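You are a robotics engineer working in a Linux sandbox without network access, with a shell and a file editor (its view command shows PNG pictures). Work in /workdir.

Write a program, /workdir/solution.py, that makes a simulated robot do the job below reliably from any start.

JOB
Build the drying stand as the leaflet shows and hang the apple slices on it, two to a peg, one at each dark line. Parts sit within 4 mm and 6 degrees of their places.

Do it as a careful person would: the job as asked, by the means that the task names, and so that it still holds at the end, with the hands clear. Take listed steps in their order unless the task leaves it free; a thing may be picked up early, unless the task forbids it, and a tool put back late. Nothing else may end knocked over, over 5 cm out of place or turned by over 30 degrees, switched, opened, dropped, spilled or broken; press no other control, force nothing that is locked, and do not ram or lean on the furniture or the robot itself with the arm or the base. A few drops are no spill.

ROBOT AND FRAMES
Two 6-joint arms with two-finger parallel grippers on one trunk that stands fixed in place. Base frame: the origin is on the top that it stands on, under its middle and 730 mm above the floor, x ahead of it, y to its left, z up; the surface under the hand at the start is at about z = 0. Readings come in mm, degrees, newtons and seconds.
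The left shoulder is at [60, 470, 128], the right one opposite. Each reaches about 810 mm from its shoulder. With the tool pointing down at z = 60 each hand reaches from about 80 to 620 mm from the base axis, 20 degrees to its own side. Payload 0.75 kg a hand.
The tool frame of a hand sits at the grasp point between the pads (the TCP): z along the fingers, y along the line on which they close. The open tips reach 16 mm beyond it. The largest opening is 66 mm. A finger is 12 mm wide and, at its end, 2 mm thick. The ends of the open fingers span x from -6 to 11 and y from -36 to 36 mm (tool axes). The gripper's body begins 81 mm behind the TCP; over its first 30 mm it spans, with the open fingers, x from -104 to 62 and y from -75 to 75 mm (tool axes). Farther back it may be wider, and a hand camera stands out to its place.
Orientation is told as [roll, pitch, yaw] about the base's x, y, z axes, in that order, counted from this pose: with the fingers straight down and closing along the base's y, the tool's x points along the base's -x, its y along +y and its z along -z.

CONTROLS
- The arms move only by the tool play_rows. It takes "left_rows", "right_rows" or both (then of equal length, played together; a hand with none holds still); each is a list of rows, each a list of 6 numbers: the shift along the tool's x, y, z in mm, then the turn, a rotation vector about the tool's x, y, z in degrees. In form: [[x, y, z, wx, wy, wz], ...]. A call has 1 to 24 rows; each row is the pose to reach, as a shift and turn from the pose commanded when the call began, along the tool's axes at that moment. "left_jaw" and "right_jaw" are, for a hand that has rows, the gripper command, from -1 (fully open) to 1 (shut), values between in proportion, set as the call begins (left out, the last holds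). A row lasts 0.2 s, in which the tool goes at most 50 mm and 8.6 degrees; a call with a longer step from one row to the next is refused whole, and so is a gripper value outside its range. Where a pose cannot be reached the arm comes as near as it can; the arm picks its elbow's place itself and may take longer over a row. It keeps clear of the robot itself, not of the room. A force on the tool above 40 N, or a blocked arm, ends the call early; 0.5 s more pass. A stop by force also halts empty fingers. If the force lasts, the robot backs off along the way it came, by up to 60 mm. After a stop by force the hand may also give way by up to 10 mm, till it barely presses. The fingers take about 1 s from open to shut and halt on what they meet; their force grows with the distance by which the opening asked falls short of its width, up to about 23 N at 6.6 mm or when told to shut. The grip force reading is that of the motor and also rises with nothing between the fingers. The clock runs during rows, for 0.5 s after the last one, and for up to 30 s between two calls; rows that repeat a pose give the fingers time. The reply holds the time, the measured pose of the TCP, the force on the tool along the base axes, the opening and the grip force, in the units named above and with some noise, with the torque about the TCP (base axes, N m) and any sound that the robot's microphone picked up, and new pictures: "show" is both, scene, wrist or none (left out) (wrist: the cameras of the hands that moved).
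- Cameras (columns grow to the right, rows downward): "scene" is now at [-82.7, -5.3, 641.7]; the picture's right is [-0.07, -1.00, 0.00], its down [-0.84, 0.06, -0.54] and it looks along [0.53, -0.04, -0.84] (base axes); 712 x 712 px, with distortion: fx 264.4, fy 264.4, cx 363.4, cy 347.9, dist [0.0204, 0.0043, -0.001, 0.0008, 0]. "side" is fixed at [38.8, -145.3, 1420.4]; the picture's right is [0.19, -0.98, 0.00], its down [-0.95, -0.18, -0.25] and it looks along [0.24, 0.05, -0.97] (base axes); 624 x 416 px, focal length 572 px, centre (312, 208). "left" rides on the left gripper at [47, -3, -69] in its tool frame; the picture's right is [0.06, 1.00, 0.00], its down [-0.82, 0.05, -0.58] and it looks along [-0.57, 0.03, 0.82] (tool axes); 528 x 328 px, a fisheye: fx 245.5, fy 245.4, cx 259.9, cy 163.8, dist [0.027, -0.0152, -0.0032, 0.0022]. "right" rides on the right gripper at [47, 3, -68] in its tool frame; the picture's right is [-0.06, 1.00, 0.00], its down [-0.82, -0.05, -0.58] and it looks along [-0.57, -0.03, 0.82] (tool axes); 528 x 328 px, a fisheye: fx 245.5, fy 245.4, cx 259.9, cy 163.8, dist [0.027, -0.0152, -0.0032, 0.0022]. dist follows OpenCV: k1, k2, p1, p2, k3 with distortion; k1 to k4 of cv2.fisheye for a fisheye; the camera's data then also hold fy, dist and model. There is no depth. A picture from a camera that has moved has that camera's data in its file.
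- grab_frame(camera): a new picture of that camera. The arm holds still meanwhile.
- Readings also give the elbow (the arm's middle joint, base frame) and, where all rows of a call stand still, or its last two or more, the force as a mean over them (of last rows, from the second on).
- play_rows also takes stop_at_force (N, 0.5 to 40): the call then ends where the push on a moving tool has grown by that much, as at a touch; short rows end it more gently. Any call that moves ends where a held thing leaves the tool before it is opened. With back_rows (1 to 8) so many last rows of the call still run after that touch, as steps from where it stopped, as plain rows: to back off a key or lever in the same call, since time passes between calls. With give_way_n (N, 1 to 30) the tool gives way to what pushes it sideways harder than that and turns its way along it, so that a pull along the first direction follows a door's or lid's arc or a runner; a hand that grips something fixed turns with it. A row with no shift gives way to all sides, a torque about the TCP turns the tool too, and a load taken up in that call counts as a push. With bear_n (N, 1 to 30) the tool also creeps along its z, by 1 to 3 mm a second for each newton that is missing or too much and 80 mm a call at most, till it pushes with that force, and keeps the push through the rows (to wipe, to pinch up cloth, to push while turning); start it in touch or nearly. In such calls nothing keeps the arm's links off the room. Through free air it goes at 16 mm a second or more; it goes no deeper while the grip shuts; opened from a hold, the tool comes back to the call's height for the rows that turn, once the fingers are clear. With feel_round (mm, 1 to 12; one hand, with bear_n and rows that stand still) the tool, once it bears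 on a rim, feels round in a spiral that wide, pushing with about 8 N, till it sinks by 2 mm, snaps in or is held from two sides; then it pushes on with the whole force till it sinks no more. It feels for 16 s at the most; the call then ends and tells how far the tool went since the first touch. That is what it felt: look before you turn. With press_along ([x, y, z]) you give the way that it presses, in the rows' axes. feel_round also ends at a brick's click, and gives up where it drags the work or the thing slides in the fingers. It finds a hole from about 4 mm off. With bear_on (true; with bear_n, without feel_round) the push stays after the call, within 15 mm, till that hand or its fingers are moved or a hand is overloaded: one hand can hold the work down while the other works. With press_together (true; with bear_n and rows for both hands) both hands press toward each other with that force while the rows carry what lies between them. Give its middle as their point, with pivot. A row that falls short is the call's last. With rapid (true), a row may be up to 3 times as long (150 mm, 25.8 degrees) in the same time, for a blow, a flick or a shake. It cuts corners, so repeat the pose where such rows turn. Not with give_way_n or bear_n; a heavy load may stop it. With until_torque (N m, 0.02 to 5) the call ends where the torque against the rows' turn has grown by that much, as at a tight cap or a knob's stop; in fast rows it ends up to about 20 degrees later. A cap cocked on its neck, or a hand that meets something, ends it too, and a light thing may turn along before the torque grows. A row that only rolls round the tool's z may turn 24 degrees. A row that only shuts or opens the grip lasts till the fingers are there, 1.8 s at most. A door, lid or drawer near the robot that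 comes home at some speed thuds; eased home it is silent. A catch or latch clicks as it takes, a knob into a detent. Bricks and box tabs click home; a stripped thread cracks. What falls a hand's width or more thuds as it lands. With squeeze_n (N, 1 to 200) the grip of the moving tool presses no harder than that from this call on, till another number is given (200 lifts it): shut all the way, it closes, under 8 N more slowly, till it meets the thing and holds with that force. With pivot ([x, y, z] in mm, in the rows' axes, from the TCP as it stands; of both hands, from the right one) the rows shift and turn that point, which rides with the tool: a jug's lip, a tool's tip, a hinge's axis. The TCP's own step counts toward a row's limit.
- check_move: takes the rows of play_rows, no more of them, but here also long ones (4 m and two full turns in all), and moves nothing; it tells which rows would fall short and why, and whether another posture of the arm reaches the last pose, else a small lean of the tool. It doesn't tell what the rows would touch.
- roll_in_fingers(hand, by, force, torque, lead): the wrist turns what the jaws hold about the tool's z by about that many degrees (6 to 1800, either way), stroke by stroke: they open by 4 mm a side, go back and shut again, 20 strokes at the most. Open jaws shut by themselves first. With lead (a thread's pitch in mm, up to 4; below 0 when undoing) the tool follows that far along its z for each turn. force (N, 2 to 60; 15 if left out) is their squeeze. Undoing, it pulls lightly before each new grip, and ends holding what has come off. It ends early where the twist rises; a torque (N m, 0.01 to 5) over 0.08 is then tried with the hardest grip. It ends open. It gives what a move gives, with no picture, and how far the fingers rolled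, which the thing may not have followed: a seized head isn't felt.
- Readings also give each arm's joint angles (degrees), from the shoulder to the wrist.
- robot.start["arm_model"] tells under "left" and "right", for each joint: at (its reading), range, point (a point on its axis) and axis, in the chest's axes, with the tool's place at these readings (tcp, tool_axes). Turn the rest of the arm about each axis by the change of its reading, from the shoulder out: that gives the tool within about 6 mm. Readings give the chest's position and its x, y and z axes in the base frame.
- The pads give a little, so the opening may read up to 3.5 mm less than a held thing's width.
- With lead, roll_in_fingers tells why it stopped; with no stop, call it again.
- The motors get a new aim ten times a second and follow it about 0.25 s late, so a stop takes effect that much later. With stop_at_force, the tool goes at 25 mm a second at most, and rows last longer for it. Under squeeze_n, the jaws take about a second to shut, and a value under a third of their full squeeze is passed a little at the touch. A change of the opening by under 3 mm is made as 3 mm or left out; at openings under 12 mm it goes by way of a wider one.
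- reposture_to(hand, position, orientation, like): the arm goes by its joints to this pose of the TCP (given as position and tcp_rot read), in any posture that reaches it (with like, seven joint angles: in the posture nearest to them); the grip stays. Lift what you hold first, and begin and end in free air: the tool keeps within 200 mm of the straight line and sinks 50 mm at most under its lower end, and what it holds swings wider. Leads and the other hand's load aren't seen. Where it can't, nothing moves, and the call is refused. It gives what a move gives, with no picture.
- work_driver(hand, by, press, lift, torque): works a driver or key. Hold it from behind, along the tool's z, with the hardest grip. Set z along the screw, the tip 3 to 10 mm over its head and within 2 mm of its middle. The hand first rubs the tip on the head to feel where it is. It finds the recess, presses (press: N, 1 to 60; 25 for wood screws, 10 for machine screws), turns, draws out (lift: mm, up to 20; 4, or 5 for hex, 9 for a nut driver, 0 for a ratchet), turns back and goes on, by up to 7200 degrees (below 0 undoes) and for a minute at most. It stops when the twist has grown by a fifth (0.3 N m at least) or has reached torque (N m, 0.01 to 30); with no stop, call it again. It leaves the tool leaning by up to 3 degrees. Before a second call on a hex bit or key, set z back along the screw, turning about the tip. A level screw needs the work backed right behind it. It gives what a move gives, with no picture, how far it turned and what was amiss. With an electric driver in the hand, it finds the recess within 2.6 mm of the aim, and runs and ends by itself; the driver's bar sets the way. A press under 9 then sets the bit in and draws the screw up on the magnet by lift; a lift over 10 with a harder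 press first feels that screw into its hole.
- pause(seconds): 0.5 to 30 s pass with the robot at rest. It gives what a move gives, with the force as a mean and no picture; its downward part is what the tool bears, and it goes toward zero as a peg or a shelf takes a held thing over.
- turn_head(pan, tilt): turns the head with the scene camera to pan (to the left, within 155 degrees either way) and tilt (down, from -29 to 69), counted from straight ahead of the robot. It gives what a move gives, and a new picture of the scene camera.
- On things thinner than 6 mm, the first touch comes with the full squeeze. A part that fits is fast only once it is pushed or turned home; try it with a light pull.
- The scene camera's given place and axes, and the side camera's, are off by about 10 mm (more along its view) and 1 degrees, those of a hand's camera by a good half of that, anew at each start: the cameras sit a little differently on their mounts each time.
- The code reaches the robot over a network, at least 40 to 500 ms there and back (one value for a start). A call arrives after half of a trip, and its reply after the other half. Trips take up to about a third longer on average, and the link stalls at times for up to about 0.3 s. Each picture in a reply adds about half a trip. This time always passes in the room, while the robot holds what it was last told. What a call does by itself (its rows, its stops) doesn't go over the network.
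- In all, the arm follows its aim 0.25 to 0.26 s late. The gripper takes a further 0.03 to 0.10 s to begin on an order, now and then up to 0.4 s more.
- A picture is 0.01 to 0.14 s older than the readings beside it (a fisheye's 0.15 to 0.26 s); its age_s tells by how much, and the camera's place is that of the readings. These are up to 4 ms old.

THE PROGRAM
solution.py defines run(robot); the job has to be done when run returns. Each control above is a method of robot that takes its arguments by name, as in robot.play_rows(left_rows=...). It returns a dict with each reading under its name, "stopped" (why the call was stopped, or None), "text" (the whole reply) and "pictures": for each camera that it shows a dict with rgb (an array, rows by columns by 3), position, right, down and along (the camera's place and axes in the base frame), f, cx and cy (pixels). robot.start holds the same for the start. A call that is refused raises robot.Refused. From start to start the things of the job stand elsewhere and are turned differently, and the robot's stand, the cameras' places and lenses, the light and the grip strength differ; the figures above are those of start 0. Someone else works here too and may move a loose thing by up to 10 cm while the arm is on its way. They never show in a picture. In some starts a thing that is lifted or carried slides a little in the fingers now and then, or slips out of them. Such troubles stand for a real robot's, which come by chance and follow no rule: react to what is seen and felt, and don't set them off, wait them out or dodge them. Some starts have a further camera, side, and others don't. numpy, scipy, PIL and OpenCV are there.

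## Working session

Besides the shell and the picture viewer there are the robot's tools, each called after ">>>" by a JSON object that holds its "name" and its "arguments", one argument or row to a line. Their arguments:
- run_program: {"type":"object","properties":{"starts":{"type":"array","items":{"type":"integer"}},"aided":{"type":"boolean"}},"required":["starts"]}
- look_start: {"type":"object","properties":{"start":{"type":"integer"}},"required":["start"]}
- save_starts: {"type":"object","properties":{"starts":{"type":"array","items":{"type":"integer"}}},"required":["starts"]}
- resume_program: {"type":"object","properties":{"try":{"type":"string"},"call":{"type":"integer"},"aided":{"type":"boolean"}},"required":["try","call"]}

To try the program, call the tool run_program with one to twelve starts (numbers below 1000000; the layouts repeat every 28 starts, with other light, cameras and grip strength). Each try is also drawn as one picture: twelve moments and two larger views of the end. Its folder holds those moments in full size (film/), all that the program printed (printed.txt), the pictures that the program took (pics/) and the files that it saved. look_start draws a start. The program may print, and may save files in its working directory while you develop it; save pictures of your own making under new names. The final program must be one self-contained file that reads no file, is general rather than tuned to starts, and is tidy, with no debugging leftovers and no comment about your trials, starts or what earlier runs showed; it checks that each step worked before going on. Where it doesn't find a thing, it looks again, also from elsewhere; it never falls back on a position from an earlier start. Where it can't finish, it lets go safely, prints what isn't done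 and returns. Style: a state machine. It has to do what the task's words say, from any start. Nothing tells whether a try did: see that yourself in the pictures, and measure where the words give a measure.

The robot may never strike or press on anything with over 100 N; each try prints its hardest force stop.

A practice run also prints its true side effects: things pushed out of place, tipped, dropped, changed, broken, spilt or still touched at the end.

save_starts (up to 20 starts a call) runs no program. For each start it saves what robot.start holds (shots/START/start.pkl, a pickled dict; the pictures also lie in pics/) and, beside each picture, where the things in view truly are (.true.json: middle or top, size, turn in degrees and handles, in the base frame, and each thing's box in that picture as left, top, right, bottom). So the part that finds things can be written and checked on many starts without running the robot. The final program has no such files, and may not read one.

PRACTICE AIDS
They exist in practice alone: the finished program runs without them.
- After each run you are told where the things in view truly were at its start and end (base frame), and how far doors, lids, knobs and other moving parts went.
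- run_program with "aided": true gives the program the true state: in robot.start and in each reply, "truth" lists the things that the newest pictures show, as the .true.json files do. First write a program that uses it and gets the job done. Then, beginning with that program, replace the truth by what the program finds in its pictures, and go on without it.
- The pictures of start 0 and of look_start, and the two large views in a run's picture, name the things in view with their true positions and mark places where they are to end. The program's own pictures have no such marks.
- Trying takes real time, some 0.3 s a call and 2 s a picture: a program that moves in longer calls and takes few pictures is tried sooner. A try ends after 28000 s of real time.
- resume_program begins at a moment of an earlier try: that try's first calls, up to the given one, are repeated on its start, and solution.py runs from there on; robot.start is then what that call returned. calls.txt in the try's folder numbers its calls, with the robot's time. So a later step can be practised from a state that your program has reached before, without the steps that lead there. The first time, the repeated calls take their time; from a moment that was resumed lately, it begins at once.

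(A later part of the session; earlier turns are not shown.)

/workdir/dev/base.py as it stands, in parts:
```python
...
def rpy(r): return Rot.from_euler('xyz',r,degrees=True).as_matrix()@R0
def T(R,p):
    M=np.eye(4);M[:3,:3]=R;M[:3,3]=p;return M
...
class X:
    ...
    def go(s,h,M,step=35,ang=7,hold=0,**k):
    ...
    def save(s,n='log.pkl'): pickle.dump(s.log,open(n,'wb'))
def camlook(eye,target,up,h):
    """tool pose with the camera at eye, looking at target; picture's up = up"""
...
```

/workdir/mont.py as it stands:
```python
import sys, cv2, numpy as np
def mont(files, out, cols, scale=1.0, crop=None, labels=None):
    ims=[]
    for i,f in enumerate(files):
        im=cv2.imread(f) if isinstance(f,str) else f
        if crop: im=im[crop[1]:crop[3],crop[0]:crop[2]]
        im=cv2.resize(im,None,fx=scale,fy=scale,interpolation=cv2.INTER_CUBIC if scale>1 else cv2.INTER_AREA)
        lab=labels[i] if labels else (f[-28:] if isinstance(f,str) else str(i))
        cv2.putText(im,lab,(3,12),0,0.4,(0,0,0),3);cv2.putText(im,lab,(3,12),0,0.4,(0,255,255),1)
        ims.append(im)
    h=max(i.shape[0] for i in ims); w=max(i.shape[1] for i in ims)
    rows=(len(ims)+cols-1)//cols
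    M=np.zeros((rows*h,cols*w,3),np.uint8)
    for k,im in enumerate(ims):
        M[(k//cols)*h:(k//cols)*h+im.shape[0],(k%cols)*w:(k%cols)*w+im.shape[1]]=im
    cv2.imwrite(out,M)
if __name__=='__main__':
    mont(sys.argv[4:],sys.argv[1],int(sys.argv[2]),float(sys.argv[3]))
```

```bash
cd /workdir; ls -R runs/004_start6 | head -50; cat runs/004_start6/calls.txt | cut -c1-300; cut -c1-900 runs/004_start6/printed.txt; python3 mont.py v/a.png 2 1.8 runs/004_start6/pics/00[1-6]*left.png
```

```text
runs/004_start6:
calls.txt
film
film.png
log.pkl
pics
printed.txt
solution.py

runs/004_start6/film:
00_0s.png
01_0s.png
02_6s.png
03_6s.png
04_6s.png
05_6s.png
06_12s.png
07_12s.png
08_12s.png
09_12s.png
10_12s.png
11_12s.png

runs/004_start6/pics:
000_left.json
000_left.png
000_right.json
000_right.png
000_scene.json
000_scene.png
000_side.json
000_side.png
001_left.json
001_left.png
002_left.json
002_left.png
003_left.json
003_left.png
005_left.json
005_left.png
006_left.json
006_left.png
007_left.json
007_left.png
1 2.6 s play_rows
2 4.4 s play_rows
3 6.5 s play_rows
4 8.3 s play_rows
5 10.3 s play_rows
6 12.2 s play_rows
7 12.3 s check_move
/workdir/runs/004_start6 ['Refused', 'start']
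[499.7, 326.6, 255.9] [0.2, -49.3, -0.5]
[461.6, 328.3, 154.1] [-0.6, -50.5, 0.9]
[497.0, 233.4, 256.9] [0.1, -49.6, 0.4]
[464.6, 231.8, 156.6] [-0.4, -50.4, 0.7]
[499.5, 131.2, 258.2] [0.5, -49.7, 0.0]
[461.3, 129.0, 152.8] [-0.2, -50.3, 0.5]
clock: 12.2
left_position: [461.3, 129.0, 152.8]
left_tcp_rot: [-0.2, -50.3, 0.5]
left_wrist_force: [1.2, -0.8, 3.7]
left_mean force: [1.3, -1.32, 2.25]
left_torque: [0.05, 0.05, 0.02]
left_grip_width: 66.1
left_grasp_force: 0.0
left_joint angles: [54.0, 17.2, 0.0, 95.7, -56.4, 48.5, 86.7]
left_elbow: [146.2, 351.9, 396.9]
right_position: [368.6, -660.1, 205.8]
right_tcp_rot: [0.7, 1.4, -0.2]
right_wrist_force: [0.5, 0.5, 0.7]
right_mean force: [0.48, -0.21, -0.3]
right_torque: [0.02, -0.03, 0.02]
right_grip_width: 66.1
right_grasp_force: 0.2
right_joint angles: [-31.6, 1.8, 0.0, 92.1, -0.2, 87.7, -31.4]
right_elbow: [119.0, -505.9, 426.0]
left joints allow a turn about the tool's z of: [260.0, -80.0]
chest position: [-0.1, 0.0, 128.1]
chest axes: [[1.0, 0.0, 0.0], [0.0, 1.0, 0.0], [0.0, 0.0, 1.0]]
head pan, tilt: [-8.9, 53.6]
dict_keys(['stopped', 'text', 'clock', 'left_position', 'left_tcp_rot', 'left_wrist_force', 'left_mean force', 'left_torque', 'left_grip_width', 'left_grasp_force', 'left_joint angles', 'left_elbow', 'right_position', 'right_tcp_rot', 'right_wrist_force', 'right_mean force', 'right_torque', 'right_grip_width', 'right_grasp_force', 'right_joint angles', 'right_elbow', "left joints allow a turn about the tool's z of", 'chest position', 'chest axes', 'head pan, tilt', 'truth', 'pictures'])
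[{'name': 'drying stand foot', 'centre': [444.0, -126.0, 29.0], 'size': [320.0, 170.0, 58.0], 'yaw': -84.0, 'tilt': 0, 'foot_top_z': [0.0, 58.0]}, {'name': 'forked mast', 'centre': [198.0, -37.0, 73.0], 'size': [24.0, 36.0, 145.0], 'yaw': 137.0, 'tilt': 0, 'foot_top_z': [0.0, 145.0]}, {'name': 'cross bar', 'centre': [276.0, -271.0, 15.0], 'size': [300.0, 24.0, 30.0], 'yaw': 85.0, 'tilt': 0, 'foot_top_z': [0.0, 30.0]}, {'name': 'drying peg', 'centre': [424.0, 249.0, 27.0], 'size': [11.0, 11.0, 134.0], 'yaw': -105.0, 'tilt': 90, 'foot_top_z': [21.0, 34.0]}, {'name': 'cored apple slice', 'centre': [441.0, -377.0, 38.0], 'size': [62.0, 62.0, 8.0], 'yaw': -100.0, 'tilt': 90, 'foot_top_z': [0.0, 76.0]}, {'name': 'cored apple slice', 'centre': [428.0, -456.0, 38.0], 'size': [62.0, 62.0, 8.0], 'yaw': -100.0, 'tilt': 90, 'foot_top_z': [0.0, 76.0]}, {'name': 'drying peg', 'centre': [412.0, 206.0, 
{'stopped': None, 'text': 'left hand would fall short: row 2 (row 2: joint 2 at its end (1 is at the shoulder); short by 495.0 mm and 0.0 degrees; no clear posture reaches the last pose from here)', 'left hand would fall short': 'row 2 (row 2: joint 2 at its end (1 is at the shoulder); short by 495.0 mm and 0.0 degrees; no clear posture reaches the last pose from here)', 'truth': [{'name': 'drying stand foot', 'centre': [444.0, -126.0, 29.0], 'size': [320.0, 170.0, 58.0], 'yaw': -84.0, 'tilt': 0, 'foot_top_z': [0.0, 58.0]}, {'name': 'forked mast', 'centre': [198.0, -37.0, 73.0], 'size': [24.0, 36.0, 145.0], 'yaw': 137.0, 'tilt': 0, 'foot_top_z': [0.0, 145.0]}, {'name': 'cross bar', 'centre': [276.0, -271.0, 15.0], 'size': [300.0, 24.0, 30.0], 'yaw': 85.0, 'tilt': 0, 'foot_top_z': [0.0, 30.0]}, {'name': 'drying peg', 'centre': [424.0, 249.0, 27.0], 'size': [11.0, 11.0, 134.0], 'yaw': -105
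```

View /workdir/v/a.png

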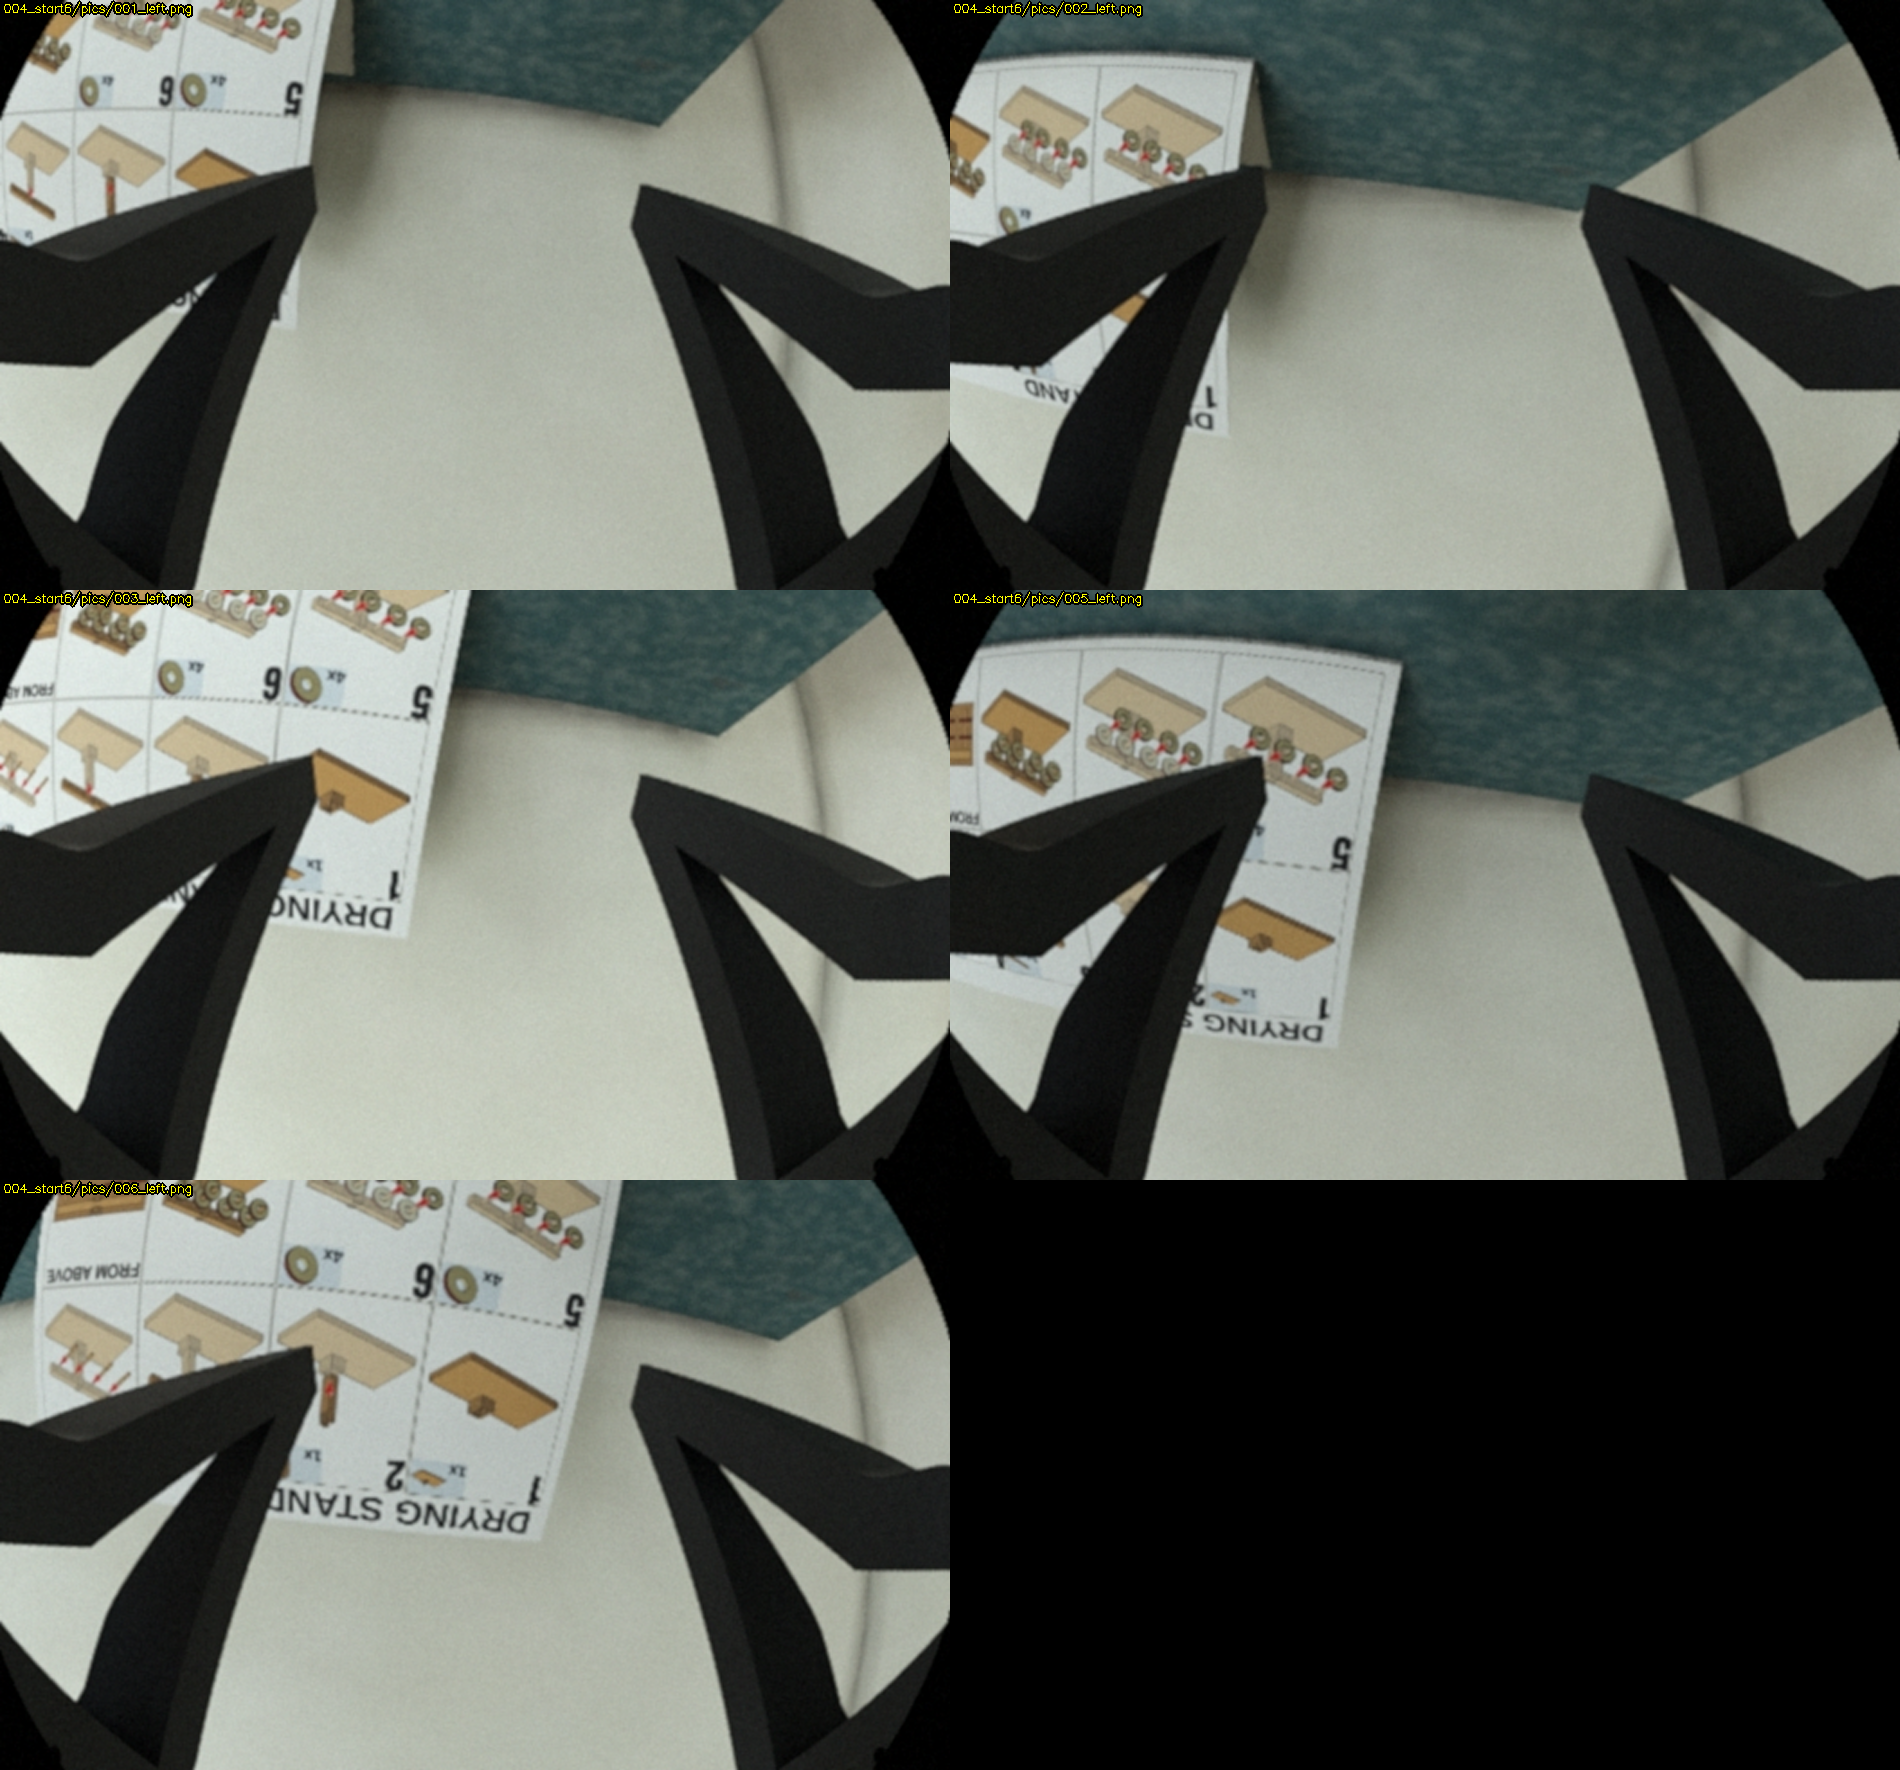

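```bash
cd /workdir; cat >> dev/base.py <<'E'
class Cam:
    def __init__(s,p,M=None):
        s.p=p; s.rgb=p['rgb']; s.f=p['f']; s.fy=p.get('fy',p['f']); s.c=np.array([p['cx'],p['cy']])
        s.model=p.get('model'); s.d=np.array(p.get('dist',[0]*5),float)
        if M is None:
            u,_,vt=np.linalg.svd(np.c_[p['right'],p['down'],p['along']]); M=T(u@vt,p['position'])
        s.M=M
    def pix(s,P):
        P=np.asarray(P,float); d=s.d
        if s.model=='fisheye':
            r=np.hypot(P[...,0],P[...,1])+1e-9; t=np.arctan2(r,P[...,2]); t2=t*t
            k=t*(1+t2*(d[0]+t2*(d[1]+t2*(d[2]+t2*d[3]))))/r
            x,y=P[...,0]*k,P[...,1]*k
        else:
            z=np.maximum(P[...,2],1e-3);x,y=P[...,0]/z,P[...,1]/z; r2=x*x+y*y
            k=1+r2*(d[0]+r2*(d[1]+r2*d[4]))
            x,y=x*k+2*d[2]*x*y+d[3]*(r2+2*x*x),y*k+d[2]*(r2+2*y*y)+2*d[3]*x*y
        return np.stack([x*s.f,y*s.fy],-1)+s.c
    def proj(s,P): return s.pix((np.asarray(P,float)-s.M[:3,3])@s.M[:3,:3])
    def rayc(s,uv):
        uv=np.asarray(uv,float); m=(uv-s.c)/[s.f,s.fy]; d=s.d
        if s.model=='fisheye':
            r=np.linalg.norm(m,axis=-1)+1e-9; t=r.copy()
            for _ in range(8):
                t2=t*t; t=r/(1+t2*(d[0]+t2*(d[1]+t2*(d[2]+t2*d[3]))))
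            return np.concatenate([m*(np.sin(t)/r)[...,None],np.cos(t)[...,None]],-1)
        q=m.copy()
        for _ in range(12):
            v=np.concatenate([q,np.ones_like(q[...,:1])],-1); q=q+(uv-s.pix(v))/[s.f,s.fy]*0.8
        v=np.concatenate([q,np.ones_like(q[...,:1])],-1)
        return v/np.linalg.norm(v,axis=-1,keepdims=True)
    def ray(s,uv): return s.rayc(uv)@s.M[:3,:3].T
    def plane(s,uv,z=0):
        r=s.ray(uv); return s.M[:3,3]+r*((z-s.M[2,3])/r[...,2])[...,None]
E
python3 - <<'E'
import sys;sys.path.insert(0,'/workdir/dev')
from base import *
s=pickle.load(open('/workdir/shots/6/start.pkl','rb'))
c=Cam(s['pictures']['scene'])
print(c.plane([[251,298],[388,297]],0)); print(c.plane([[233,188],[389,186]],265))
E
```

```text
[[ 640.35370761  234.51086274    0.        ]
 [ 578.48786392 -194.67139948    0.        ]]
[[ 783.57722325  209.29275258  265.        ]
 [ 732.84169963 -210.52268996  265.        ]]
```

```bash
cd /workdir; cat > solution.py <<'E'
import sys,os
sys.path.insert(0,'/workdir/dev')
from base import *
def run(robot):
    x=X(robot)
    A=np.array([640,234,0.]);B=np.array([578,-195,0.]);U=np.array([148,-21,265.])
    n=np.cross(B-A,U);n/=np.linalg.norm(n)
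    if n[0]>0:n=-n
    def view(h,u,v):
        P=A+(B-A)*u+U*v
        M=camlook(P+n*135,P+U*0.06,-U,h)
        r=x.go(h,M,hold=2,show='wrist'); print(h,M[:3,3].round(),r[h+'_position'],r[h+'_tcp_rot'])
    x.go('left',T(rpy([0,-30,0]),[450,200,260]))
    view('left',.15,.25);view('left',.38,.25);view('left',.38,.65);view('left',.15,.65)
    x.go('left',T(rpy([0,0,0]),[350,300,260]))
    x.go('right',T(rpy([0,-30,0]),[450,-150,280]))
    view('right',.62,.65);view('right',.86,.65);view('right',.86,.25);view('right',.62,.25)
    x.go('right',T(rpy([0,0,0]),[400,-150,260]))
    for p,o in [([470,-130,110],[0,0,0]),([470,-130,110],[0,25,0]),([470,-130,110],[0,0,90]),
                ([440,-380,130],[0,0,0]),([440,-380,130],[0,20,80]),([400,-400,80],[0,-30,0]),
                ([276,-271,120],[0,10,0]),([240,-271,40],[0,-20,0]),([240,-340,40],[0,-20,0]),([240,-300,200],[0,0,0]),
                ([198,-37,200],[0,0,47]),([198,-37,190],[0,25,47])]:
        r=x.go('right',T(rpy(o),p),hold=2,show='wrist'); print(p,r['right_position'],r['right_tcp_rot'])
    x.go('right',T(rpy([0,0,0]),[300,-350,260]))
    for p,o in [([400,200,100],[0,15,0]),([400,200,100],[0,15,-90])]:
        r=x.go('left',T(rpy(o),p),hold=2,show='wrist'); print(p,r['left_position'],r['left_tcp_rot'])
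    x.save()
E
```

```text
(no output)
```

>>> {"name": "run_program", "arguments": {
  "starts": [6]
}}

```text
start 6: the program ran to its end; ended at 62 s after 27 calls; force stops 1, the hardest at 40 N; side effects: gr peg is still touched; picture: runs/005_start6/film.png
truly, at the start (base frame, mm): drying stand foot middle [444.0, -126.0, 29.0], turned -84.0 degrees; forked mast middle [198.0, -37.0, 73.0], turned 137.0 degrees; cross bar middle [276.0, -271.0, 15.0], turned 85.0 degrees; drying peg middle [424.0, 249.0, 27.0], turned -105.0 degrees; cored apple slice middle [441.0, -377.0, 38.0], turned -100.0 degrees; cored apple slice middle [428.0, -456.0, 38.0], turned -100.0 degrees; drying peg middle [412.0, 206.0, 27.0], turned -105.0 degrees; cored apple slice middle [485.0, -384.0, 38.0], turned -100.0 degrees; cored apple slice middle [471.0, -463.0, 38.0], turned -100.0 degrees; drying peg middle [402.0, 167.0, 27.0], turned -105.0 degrees; cored apple slice middle [528.0, -392.0, 38.0], turned -100.0 degrees; cored apple slice middle [515.0, -470.0, 38.0], turned -100.0 degrees; drying peg middle [391.0, 127.0, 27.0], turned -105.0 degrees; cored apple slice middle [572.0, -399.0, 38.0], turned -100.0 degrees; cored apple slice middle [558.0, -478.0, 38.0], turned -100.0 degrees; peg rest middle [398.0, 190.0, 14.0], turned -105.0 degrees
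truly, at the end (base frame, mm): drying stand foot middle [444.0, -126.0, 29.0], turned -84.0 degrees; forked mast middle [198.0, -37.0, 73.0], turned 137.0 degrees; cross bar middle [276.0, -271.0, 15.0], turned 85.0 degrees; drying peg middle [444.0, 205.0, 28.0], turned -97.0 degrees; cored apple slice middle [441.0, -377.0, 38.0], turned -100.0 degrees; cored apple slice middle [428.0, -456.0, 38.0], turned -100.0 degrees; drying peg middle [433.0, 165.0, 27.0], turned -98.0 degrees; cored apple slice middle [485.0, -384.0, 38.0], turned -100.0 degrees; cored apple slice middle [471.0, -463.0, 38.0], turned -100.0 degrees; drying peg middle [417.0, 136.0, 31.0], turned -83.0 degrees; cored apple slice middle [528.0, -392.0, 38.0], turned -100.0 degrees; cored apple slice middle [515.0, -470.0, 38.0], turned -100.0 degrees; drying peg middle [418.0, 82.0, 27.0], turned -98.0 degrees; cored apple slice middle [572.0, -399.0, 38.0], turned -100.0 degrees; cored apple slice middle [558.0, -478.0, 38.0], turned -100.0 degrees; peg rest middle [422.0, 144.0, 14.0], turned -98.0 degrees
left [628. 171. 101.] [625.5, 170.8, 95.7] [2.3, -32.4, -12.0]
left [614.  72. 101.] [612.9, 72.0, 95.8] [2.4, -32.5, -12.1]
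left [673.  63. 207.] [613.7, 72.1, 99.1] [2.6, -32.6, -12.1]
left [687. 162. 207.] [629.9, 171.6, 89.4] [2.7, -31.7, -11.9]
right [658. -40. 207.] [538.3, -97.8, 238.0] [-2.8, -31.1, -0.5]
right [ 643. -143.  207.] [532.9, -202.6, 229.6] [-3.3, -30.6, -0.7]
right [ 584. -135.  101.] [473.1, -203.1, 131.6] [-3.3, -30.7, -0.6]
right [599. -32. 101.] [478.0, -99.3, 135.9] [-3.2, -31.4, -0.3]
[470, -130, 110] [357.5, -199.4, 152.6] [0.3, 0.8, 3.0]
[470, -130, 110] [355.7, -201.8, 148.9] [-0.2, 26.6, 3.2]
[470, -130, 110] [359.3, -201.0, 144.3] [2.0, 0.4, 92.4]
[440, -380, 130] [342.2, -450.1, 167.2] [0.6, 1.7, 3.7]
[440, -380, 130] [340.9, -452.4, 169.8] [1.6, 19.7, 83.0]
[400, -400, 80] [301.2, -473.1, 120.1] [0.8, -28.5, 3.1]
[276, -271, 120] [171.2, -355.0, 159.9] [-0.2, 11.3, 2.8]
[240, -271, 40] [143.5, -353.2, 101.9] [0.3, -12.7, 2.6]
[240, -340, 40] [143.4, -354.3, 101.6] [0.5, -12.8, 2.6]
[240, -300, 200] [160.5, -319.0, 259.2] [-0.3, 7.1, 3.3]
[198, -37, 200] [109.4, -57.0, 261.5] [4.7, 5.3, 49.6]
[198, -37, 190] [102.2, -54.2, 252.2] [5.7, 28.2, 52.7]
STOP stopped in row 8 (left hand): the force on the tool passed its limit at 40 N (the readings are from after the stop); the commanded pose is now the measured one
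[400, 200, 100] [338.3, 218.5, 14.2] [1.7, 15.6, 1.1]
[400, 200, 100] [342.0, 228.3, 19.7] [-0.4, 17.7, -87.0]
```

```bash
cd /workdir; python3 - <<'E'
import pickle
L=pickle.load(open('runs/005_start6/log.pkl','rb'))
base=set(L[0][2].keys())
for i,(n,k,r) in enumerate(L):
    if i==0: continue
    h='left' if 'left_rows' in k else 'right'
    print(i,h,len(k[h+'_rows']),r['clock'],r[h+'_joint angles'],{kk:v for kk,v in r.items() if kk not in base and 'mean' not in kk and 'allow' not in kk},r['stopped'])
print(L[4][2]['text'])
E
python3 mont.py v/a.png 2 1.8 $(ls runs/005_start6/pics/*left.png | sed -n 2,3p) $(ls runs/005_start6/pics/*right.png | sed -n 2,5p)
```

```text
1 left 5 1.7 [42.8, 7.2, 0.0, 80.0, -20.9, 72.0, 45.6] {} None
2 left 9 4.1 [31.8, 41.8, 0.0, 57.5, -16.2, 51.8, 27.2] {} None
3 left 5 5.7 [40.7, 61.7, 0.0, 19.4, -18.0, 71.7, 30.8] {} None
4 left 6 6.6 [40.7, 63.2, 0.0, 15.8, -18.0, 73.6, 30.1] {'left hand out of reach, approached as far as the arm can': 'row 1 (row 1: the arm is stretched; short by 28.0 mm and 0.0 degrees)'} None
5 left 5 8.3 [31.5, 43.5, 0.0, 55.2, -15.9, 53.1, 26.7] {} None
6 left 11 11.1 [34.5, -12.0, 0.0, 116.8, -0.4, 75.0, 34.3] {} None
7 right 15 14.7 [48.2, 15.0, 0.0, 66.9, -22.8, 79.0, 48.1] {} None
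8 right 10 16.1 [45.6, 48.6, 0.0, 16.3, -23.9, 94.1, 40.6] {'right hand out of reach, approached as far as the arm can': 'row 4 (row 4: the arm is stretched; short by 14.0 mm and 0.0 degrees)'} None
9 right 5 17.9 [37.0, 21.5, 0.0, 65.4, -22.0, 71.3, 41.6] {} None
10 right 6 19.7 [41.9, 15.1, 0.0, 94.3, -29.0, 53.0, 57.5] {} None
11 right 5 21.4 [50.6, 29.5, 0.0, 70.7, -29.1, 64.5, 61.0] {} None
12 right 9 23.8 [46.1, -0.8, 0.0, 78.1, 0.7, 104.5, 43.3] {} None
13 right 7 25.8 [41.9, 9.8, 0.0, 91.9, 0.8, 78.8, 38.7] {} None
14 right 6 27.6 [35.4, 24.0, 0.0, 75.6, 14.0, 103.1, 32.6] {} None
15 right 16 31.5 [41.5, 11.1, 0.0, 91.9, 0.9, 78.8, -51.1] {} None
16 right 15 35.1 [3.6, -11.9, 0.0, 114.8, 0.6, 78.8, -0.2] {} None
17 right 14 38.5 [15.9, -8.2, 0.0, 112.8, -17.5, 85.1, -63.9] {} None
18 right 16 42.4 [-4.3, -37.0, 0.0, 148.1, 6.6, 41.0, -11.6] {} None
19 right 8 44.6 [38.0, -30.9, 0.0, 132.5, 6.4, 87.9, 34.4] {} None
20 right 7 46.2 [70.7, -44.3, 0.0, 151.2, -12.5, 68.4, 72.2] {'right hand out of reach, approached as far as the arm can': "row 5 (row 5: the arm would meet the robot's body; short by 18.0 mm and 6.0 degrees)"} None
21 right 4 47.1 [70.7, -44.6, 0.0, 151.5, -12.5, 68.4, 72.2] {'right hand out of reach, approached as far as the arm can': "row 1 (row 1: the arm would meet the robot's body; short by 34.0 mm and 0.0 degrees)"} None
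22 right 7 49.1 [50.8, -30.1, 0.0, 112.5, 5.2, 102.7, 48.4] {} None
23 right 10 51.8 [79.9, 13.5, 0.0, 66.1, 6.9, 102.6, 31.9] {} None
24 right 6 53.6 [76.5, 29.6, 0.0, 47.4, 20.2, 125.3, 33.7] {} None
25 right 10 56.2 [28.6, -24.6, 0.0, 100.1, 4.2, 110.1, 27.0] {} None
26 left 8 58.4 [37.7, 23.5, 0.0, 101.7, 9.0, 68.4, 34.2] {'stops so far': '1, the hardest at 40 N', 'stopped in row 8 (left hand)': 'the force on the tool passed its limit at 40 N (the readings are from after the stop); the commanded pose is now the measured one'} stopped in row 8 (left hand): the force on the tool passed its limit at 40 N (the readings are from after the stop); the commanded pose is now the measured one
27 left 15 62.0 [46.5, 22.6, 0.0, 102.3, -11.8, 69.3, -34.9] {'stops so far': '1, the hardest at 40 N'} None
clock: 6.6
left_position: [613.7, 72.1, 99.1]
left_tcp_rot: [2.6, -32.6, -12.1]
left_wrist_force: [-5.2, 4.7, 0.2]
left_torque: [-0.05, -0.12, 0.04]
left_grip_width: 66.1
left_grasp_force: 0.1
left_joint angles: [40.7, 63.2, 0.0, 15.8, -18.0, 73.6, 30.1]
left_elbow: [283.0, 277.9, 210.0]
left hand out of reach, approached as far as the arm can: row 1 (row 1: the arm is stretched; short by 28.0 mm and 0.0 degrees)
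right_position: [368.6, -660.1, 205.8]
right_tcp_rot: [0.7, 1.4, -0.2]
right_wrist_force: [0.5, -1.3, 0.9]
right_torque: [0.0, -0.05, -0.02]
right_grip_width: 66.1
right_grasp_force: 0.0
right_joint angles: [-31.6, 1.8, 0.0, 92.1, -0.1, 87.7, -31.4]
right_elbow: [119.0, -505.9, 426.0]
left joints allow a turn about the tool's z of: [200.0, -140.0]
chest position: [-0.1, 0.0, 128.1]
chest axes: [[1.0, 0.0, 0.0], [0.0, 1.0, 0.0], [0.0, 0.0, 1.0]]
head pan, tilt: [-8.9, 53.6]
```

View /workdir/v/a.png

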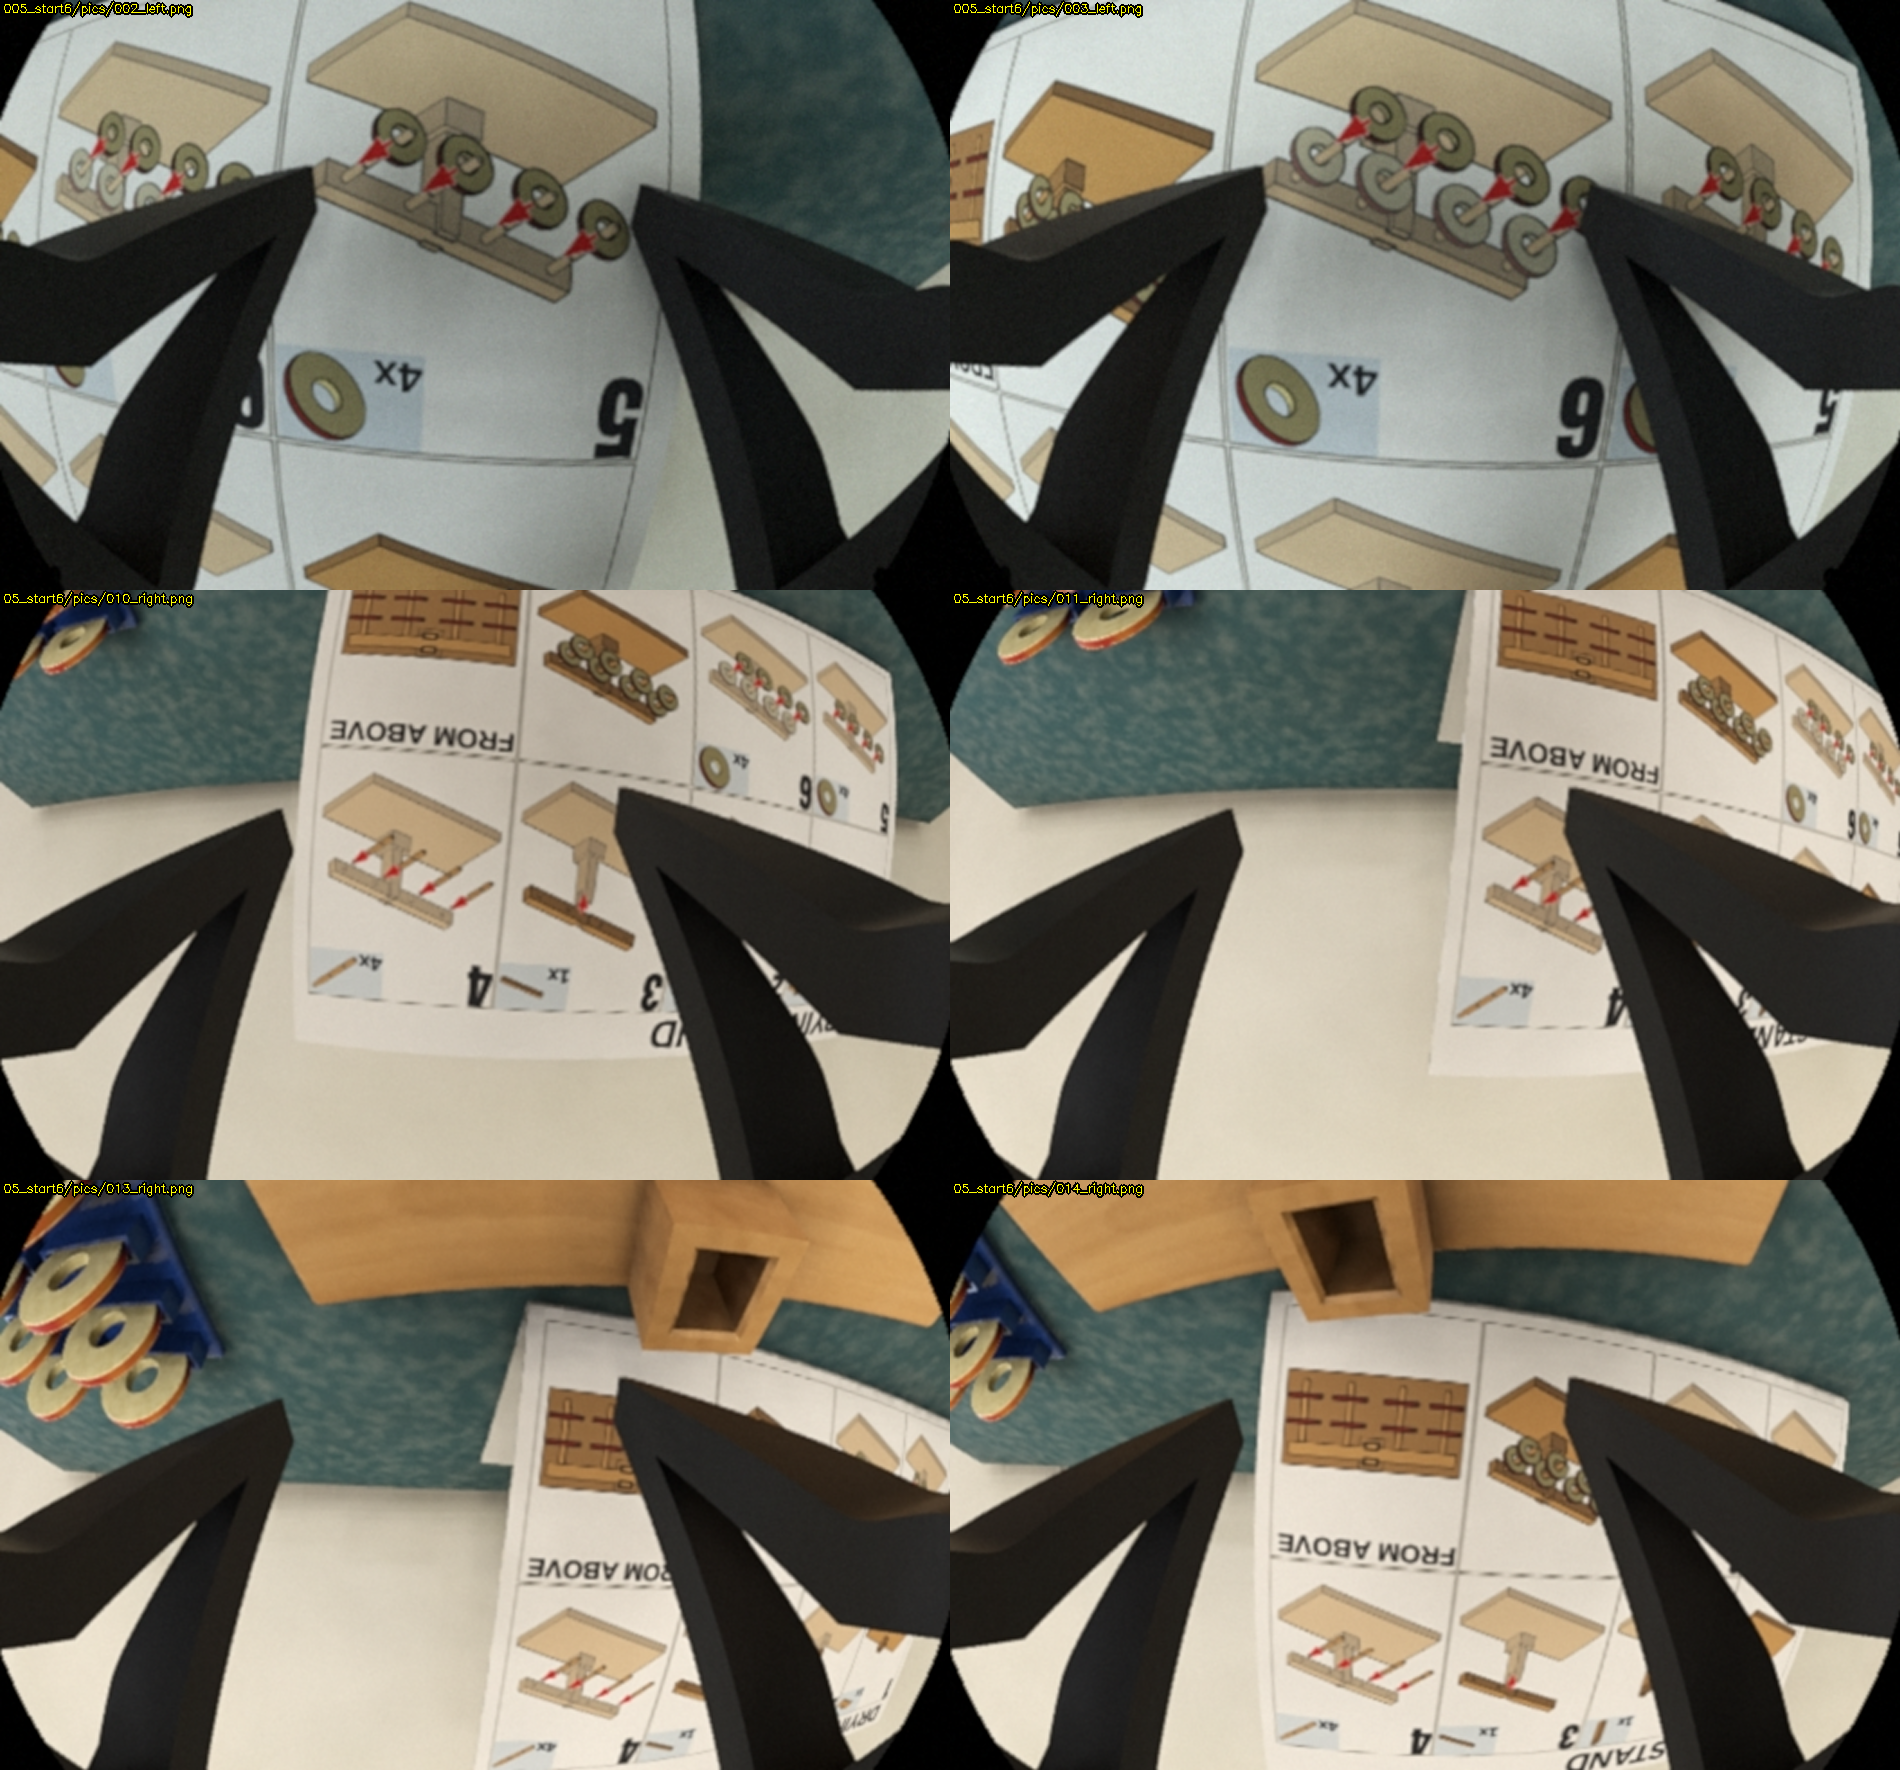

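```bash
cd /workdir; ls runs/005_start6/pics/*.png | tail -22 | xargs -n1 basename | tr '\n' ' '; python3 mont.py v/a.png 3 1.2 $(ls runs/005_start6/pics/*right.png | sed -n 6,17p) $(ls runs/005_start6/pics/*left.png | tail -2)
```

```text
002_left.png 003_left.png 005_left.png 006_left.png 010_right.png 011_right.png 013_right.png 014_right.png 017_right.png 018_right.png 019_right.png 021_right.png 022_right.png 024_right.png 025_right.png 027_right.png 028_right.png 029_right.png 030_right.png 032_right.png 034_left.png 036_left.png 
```

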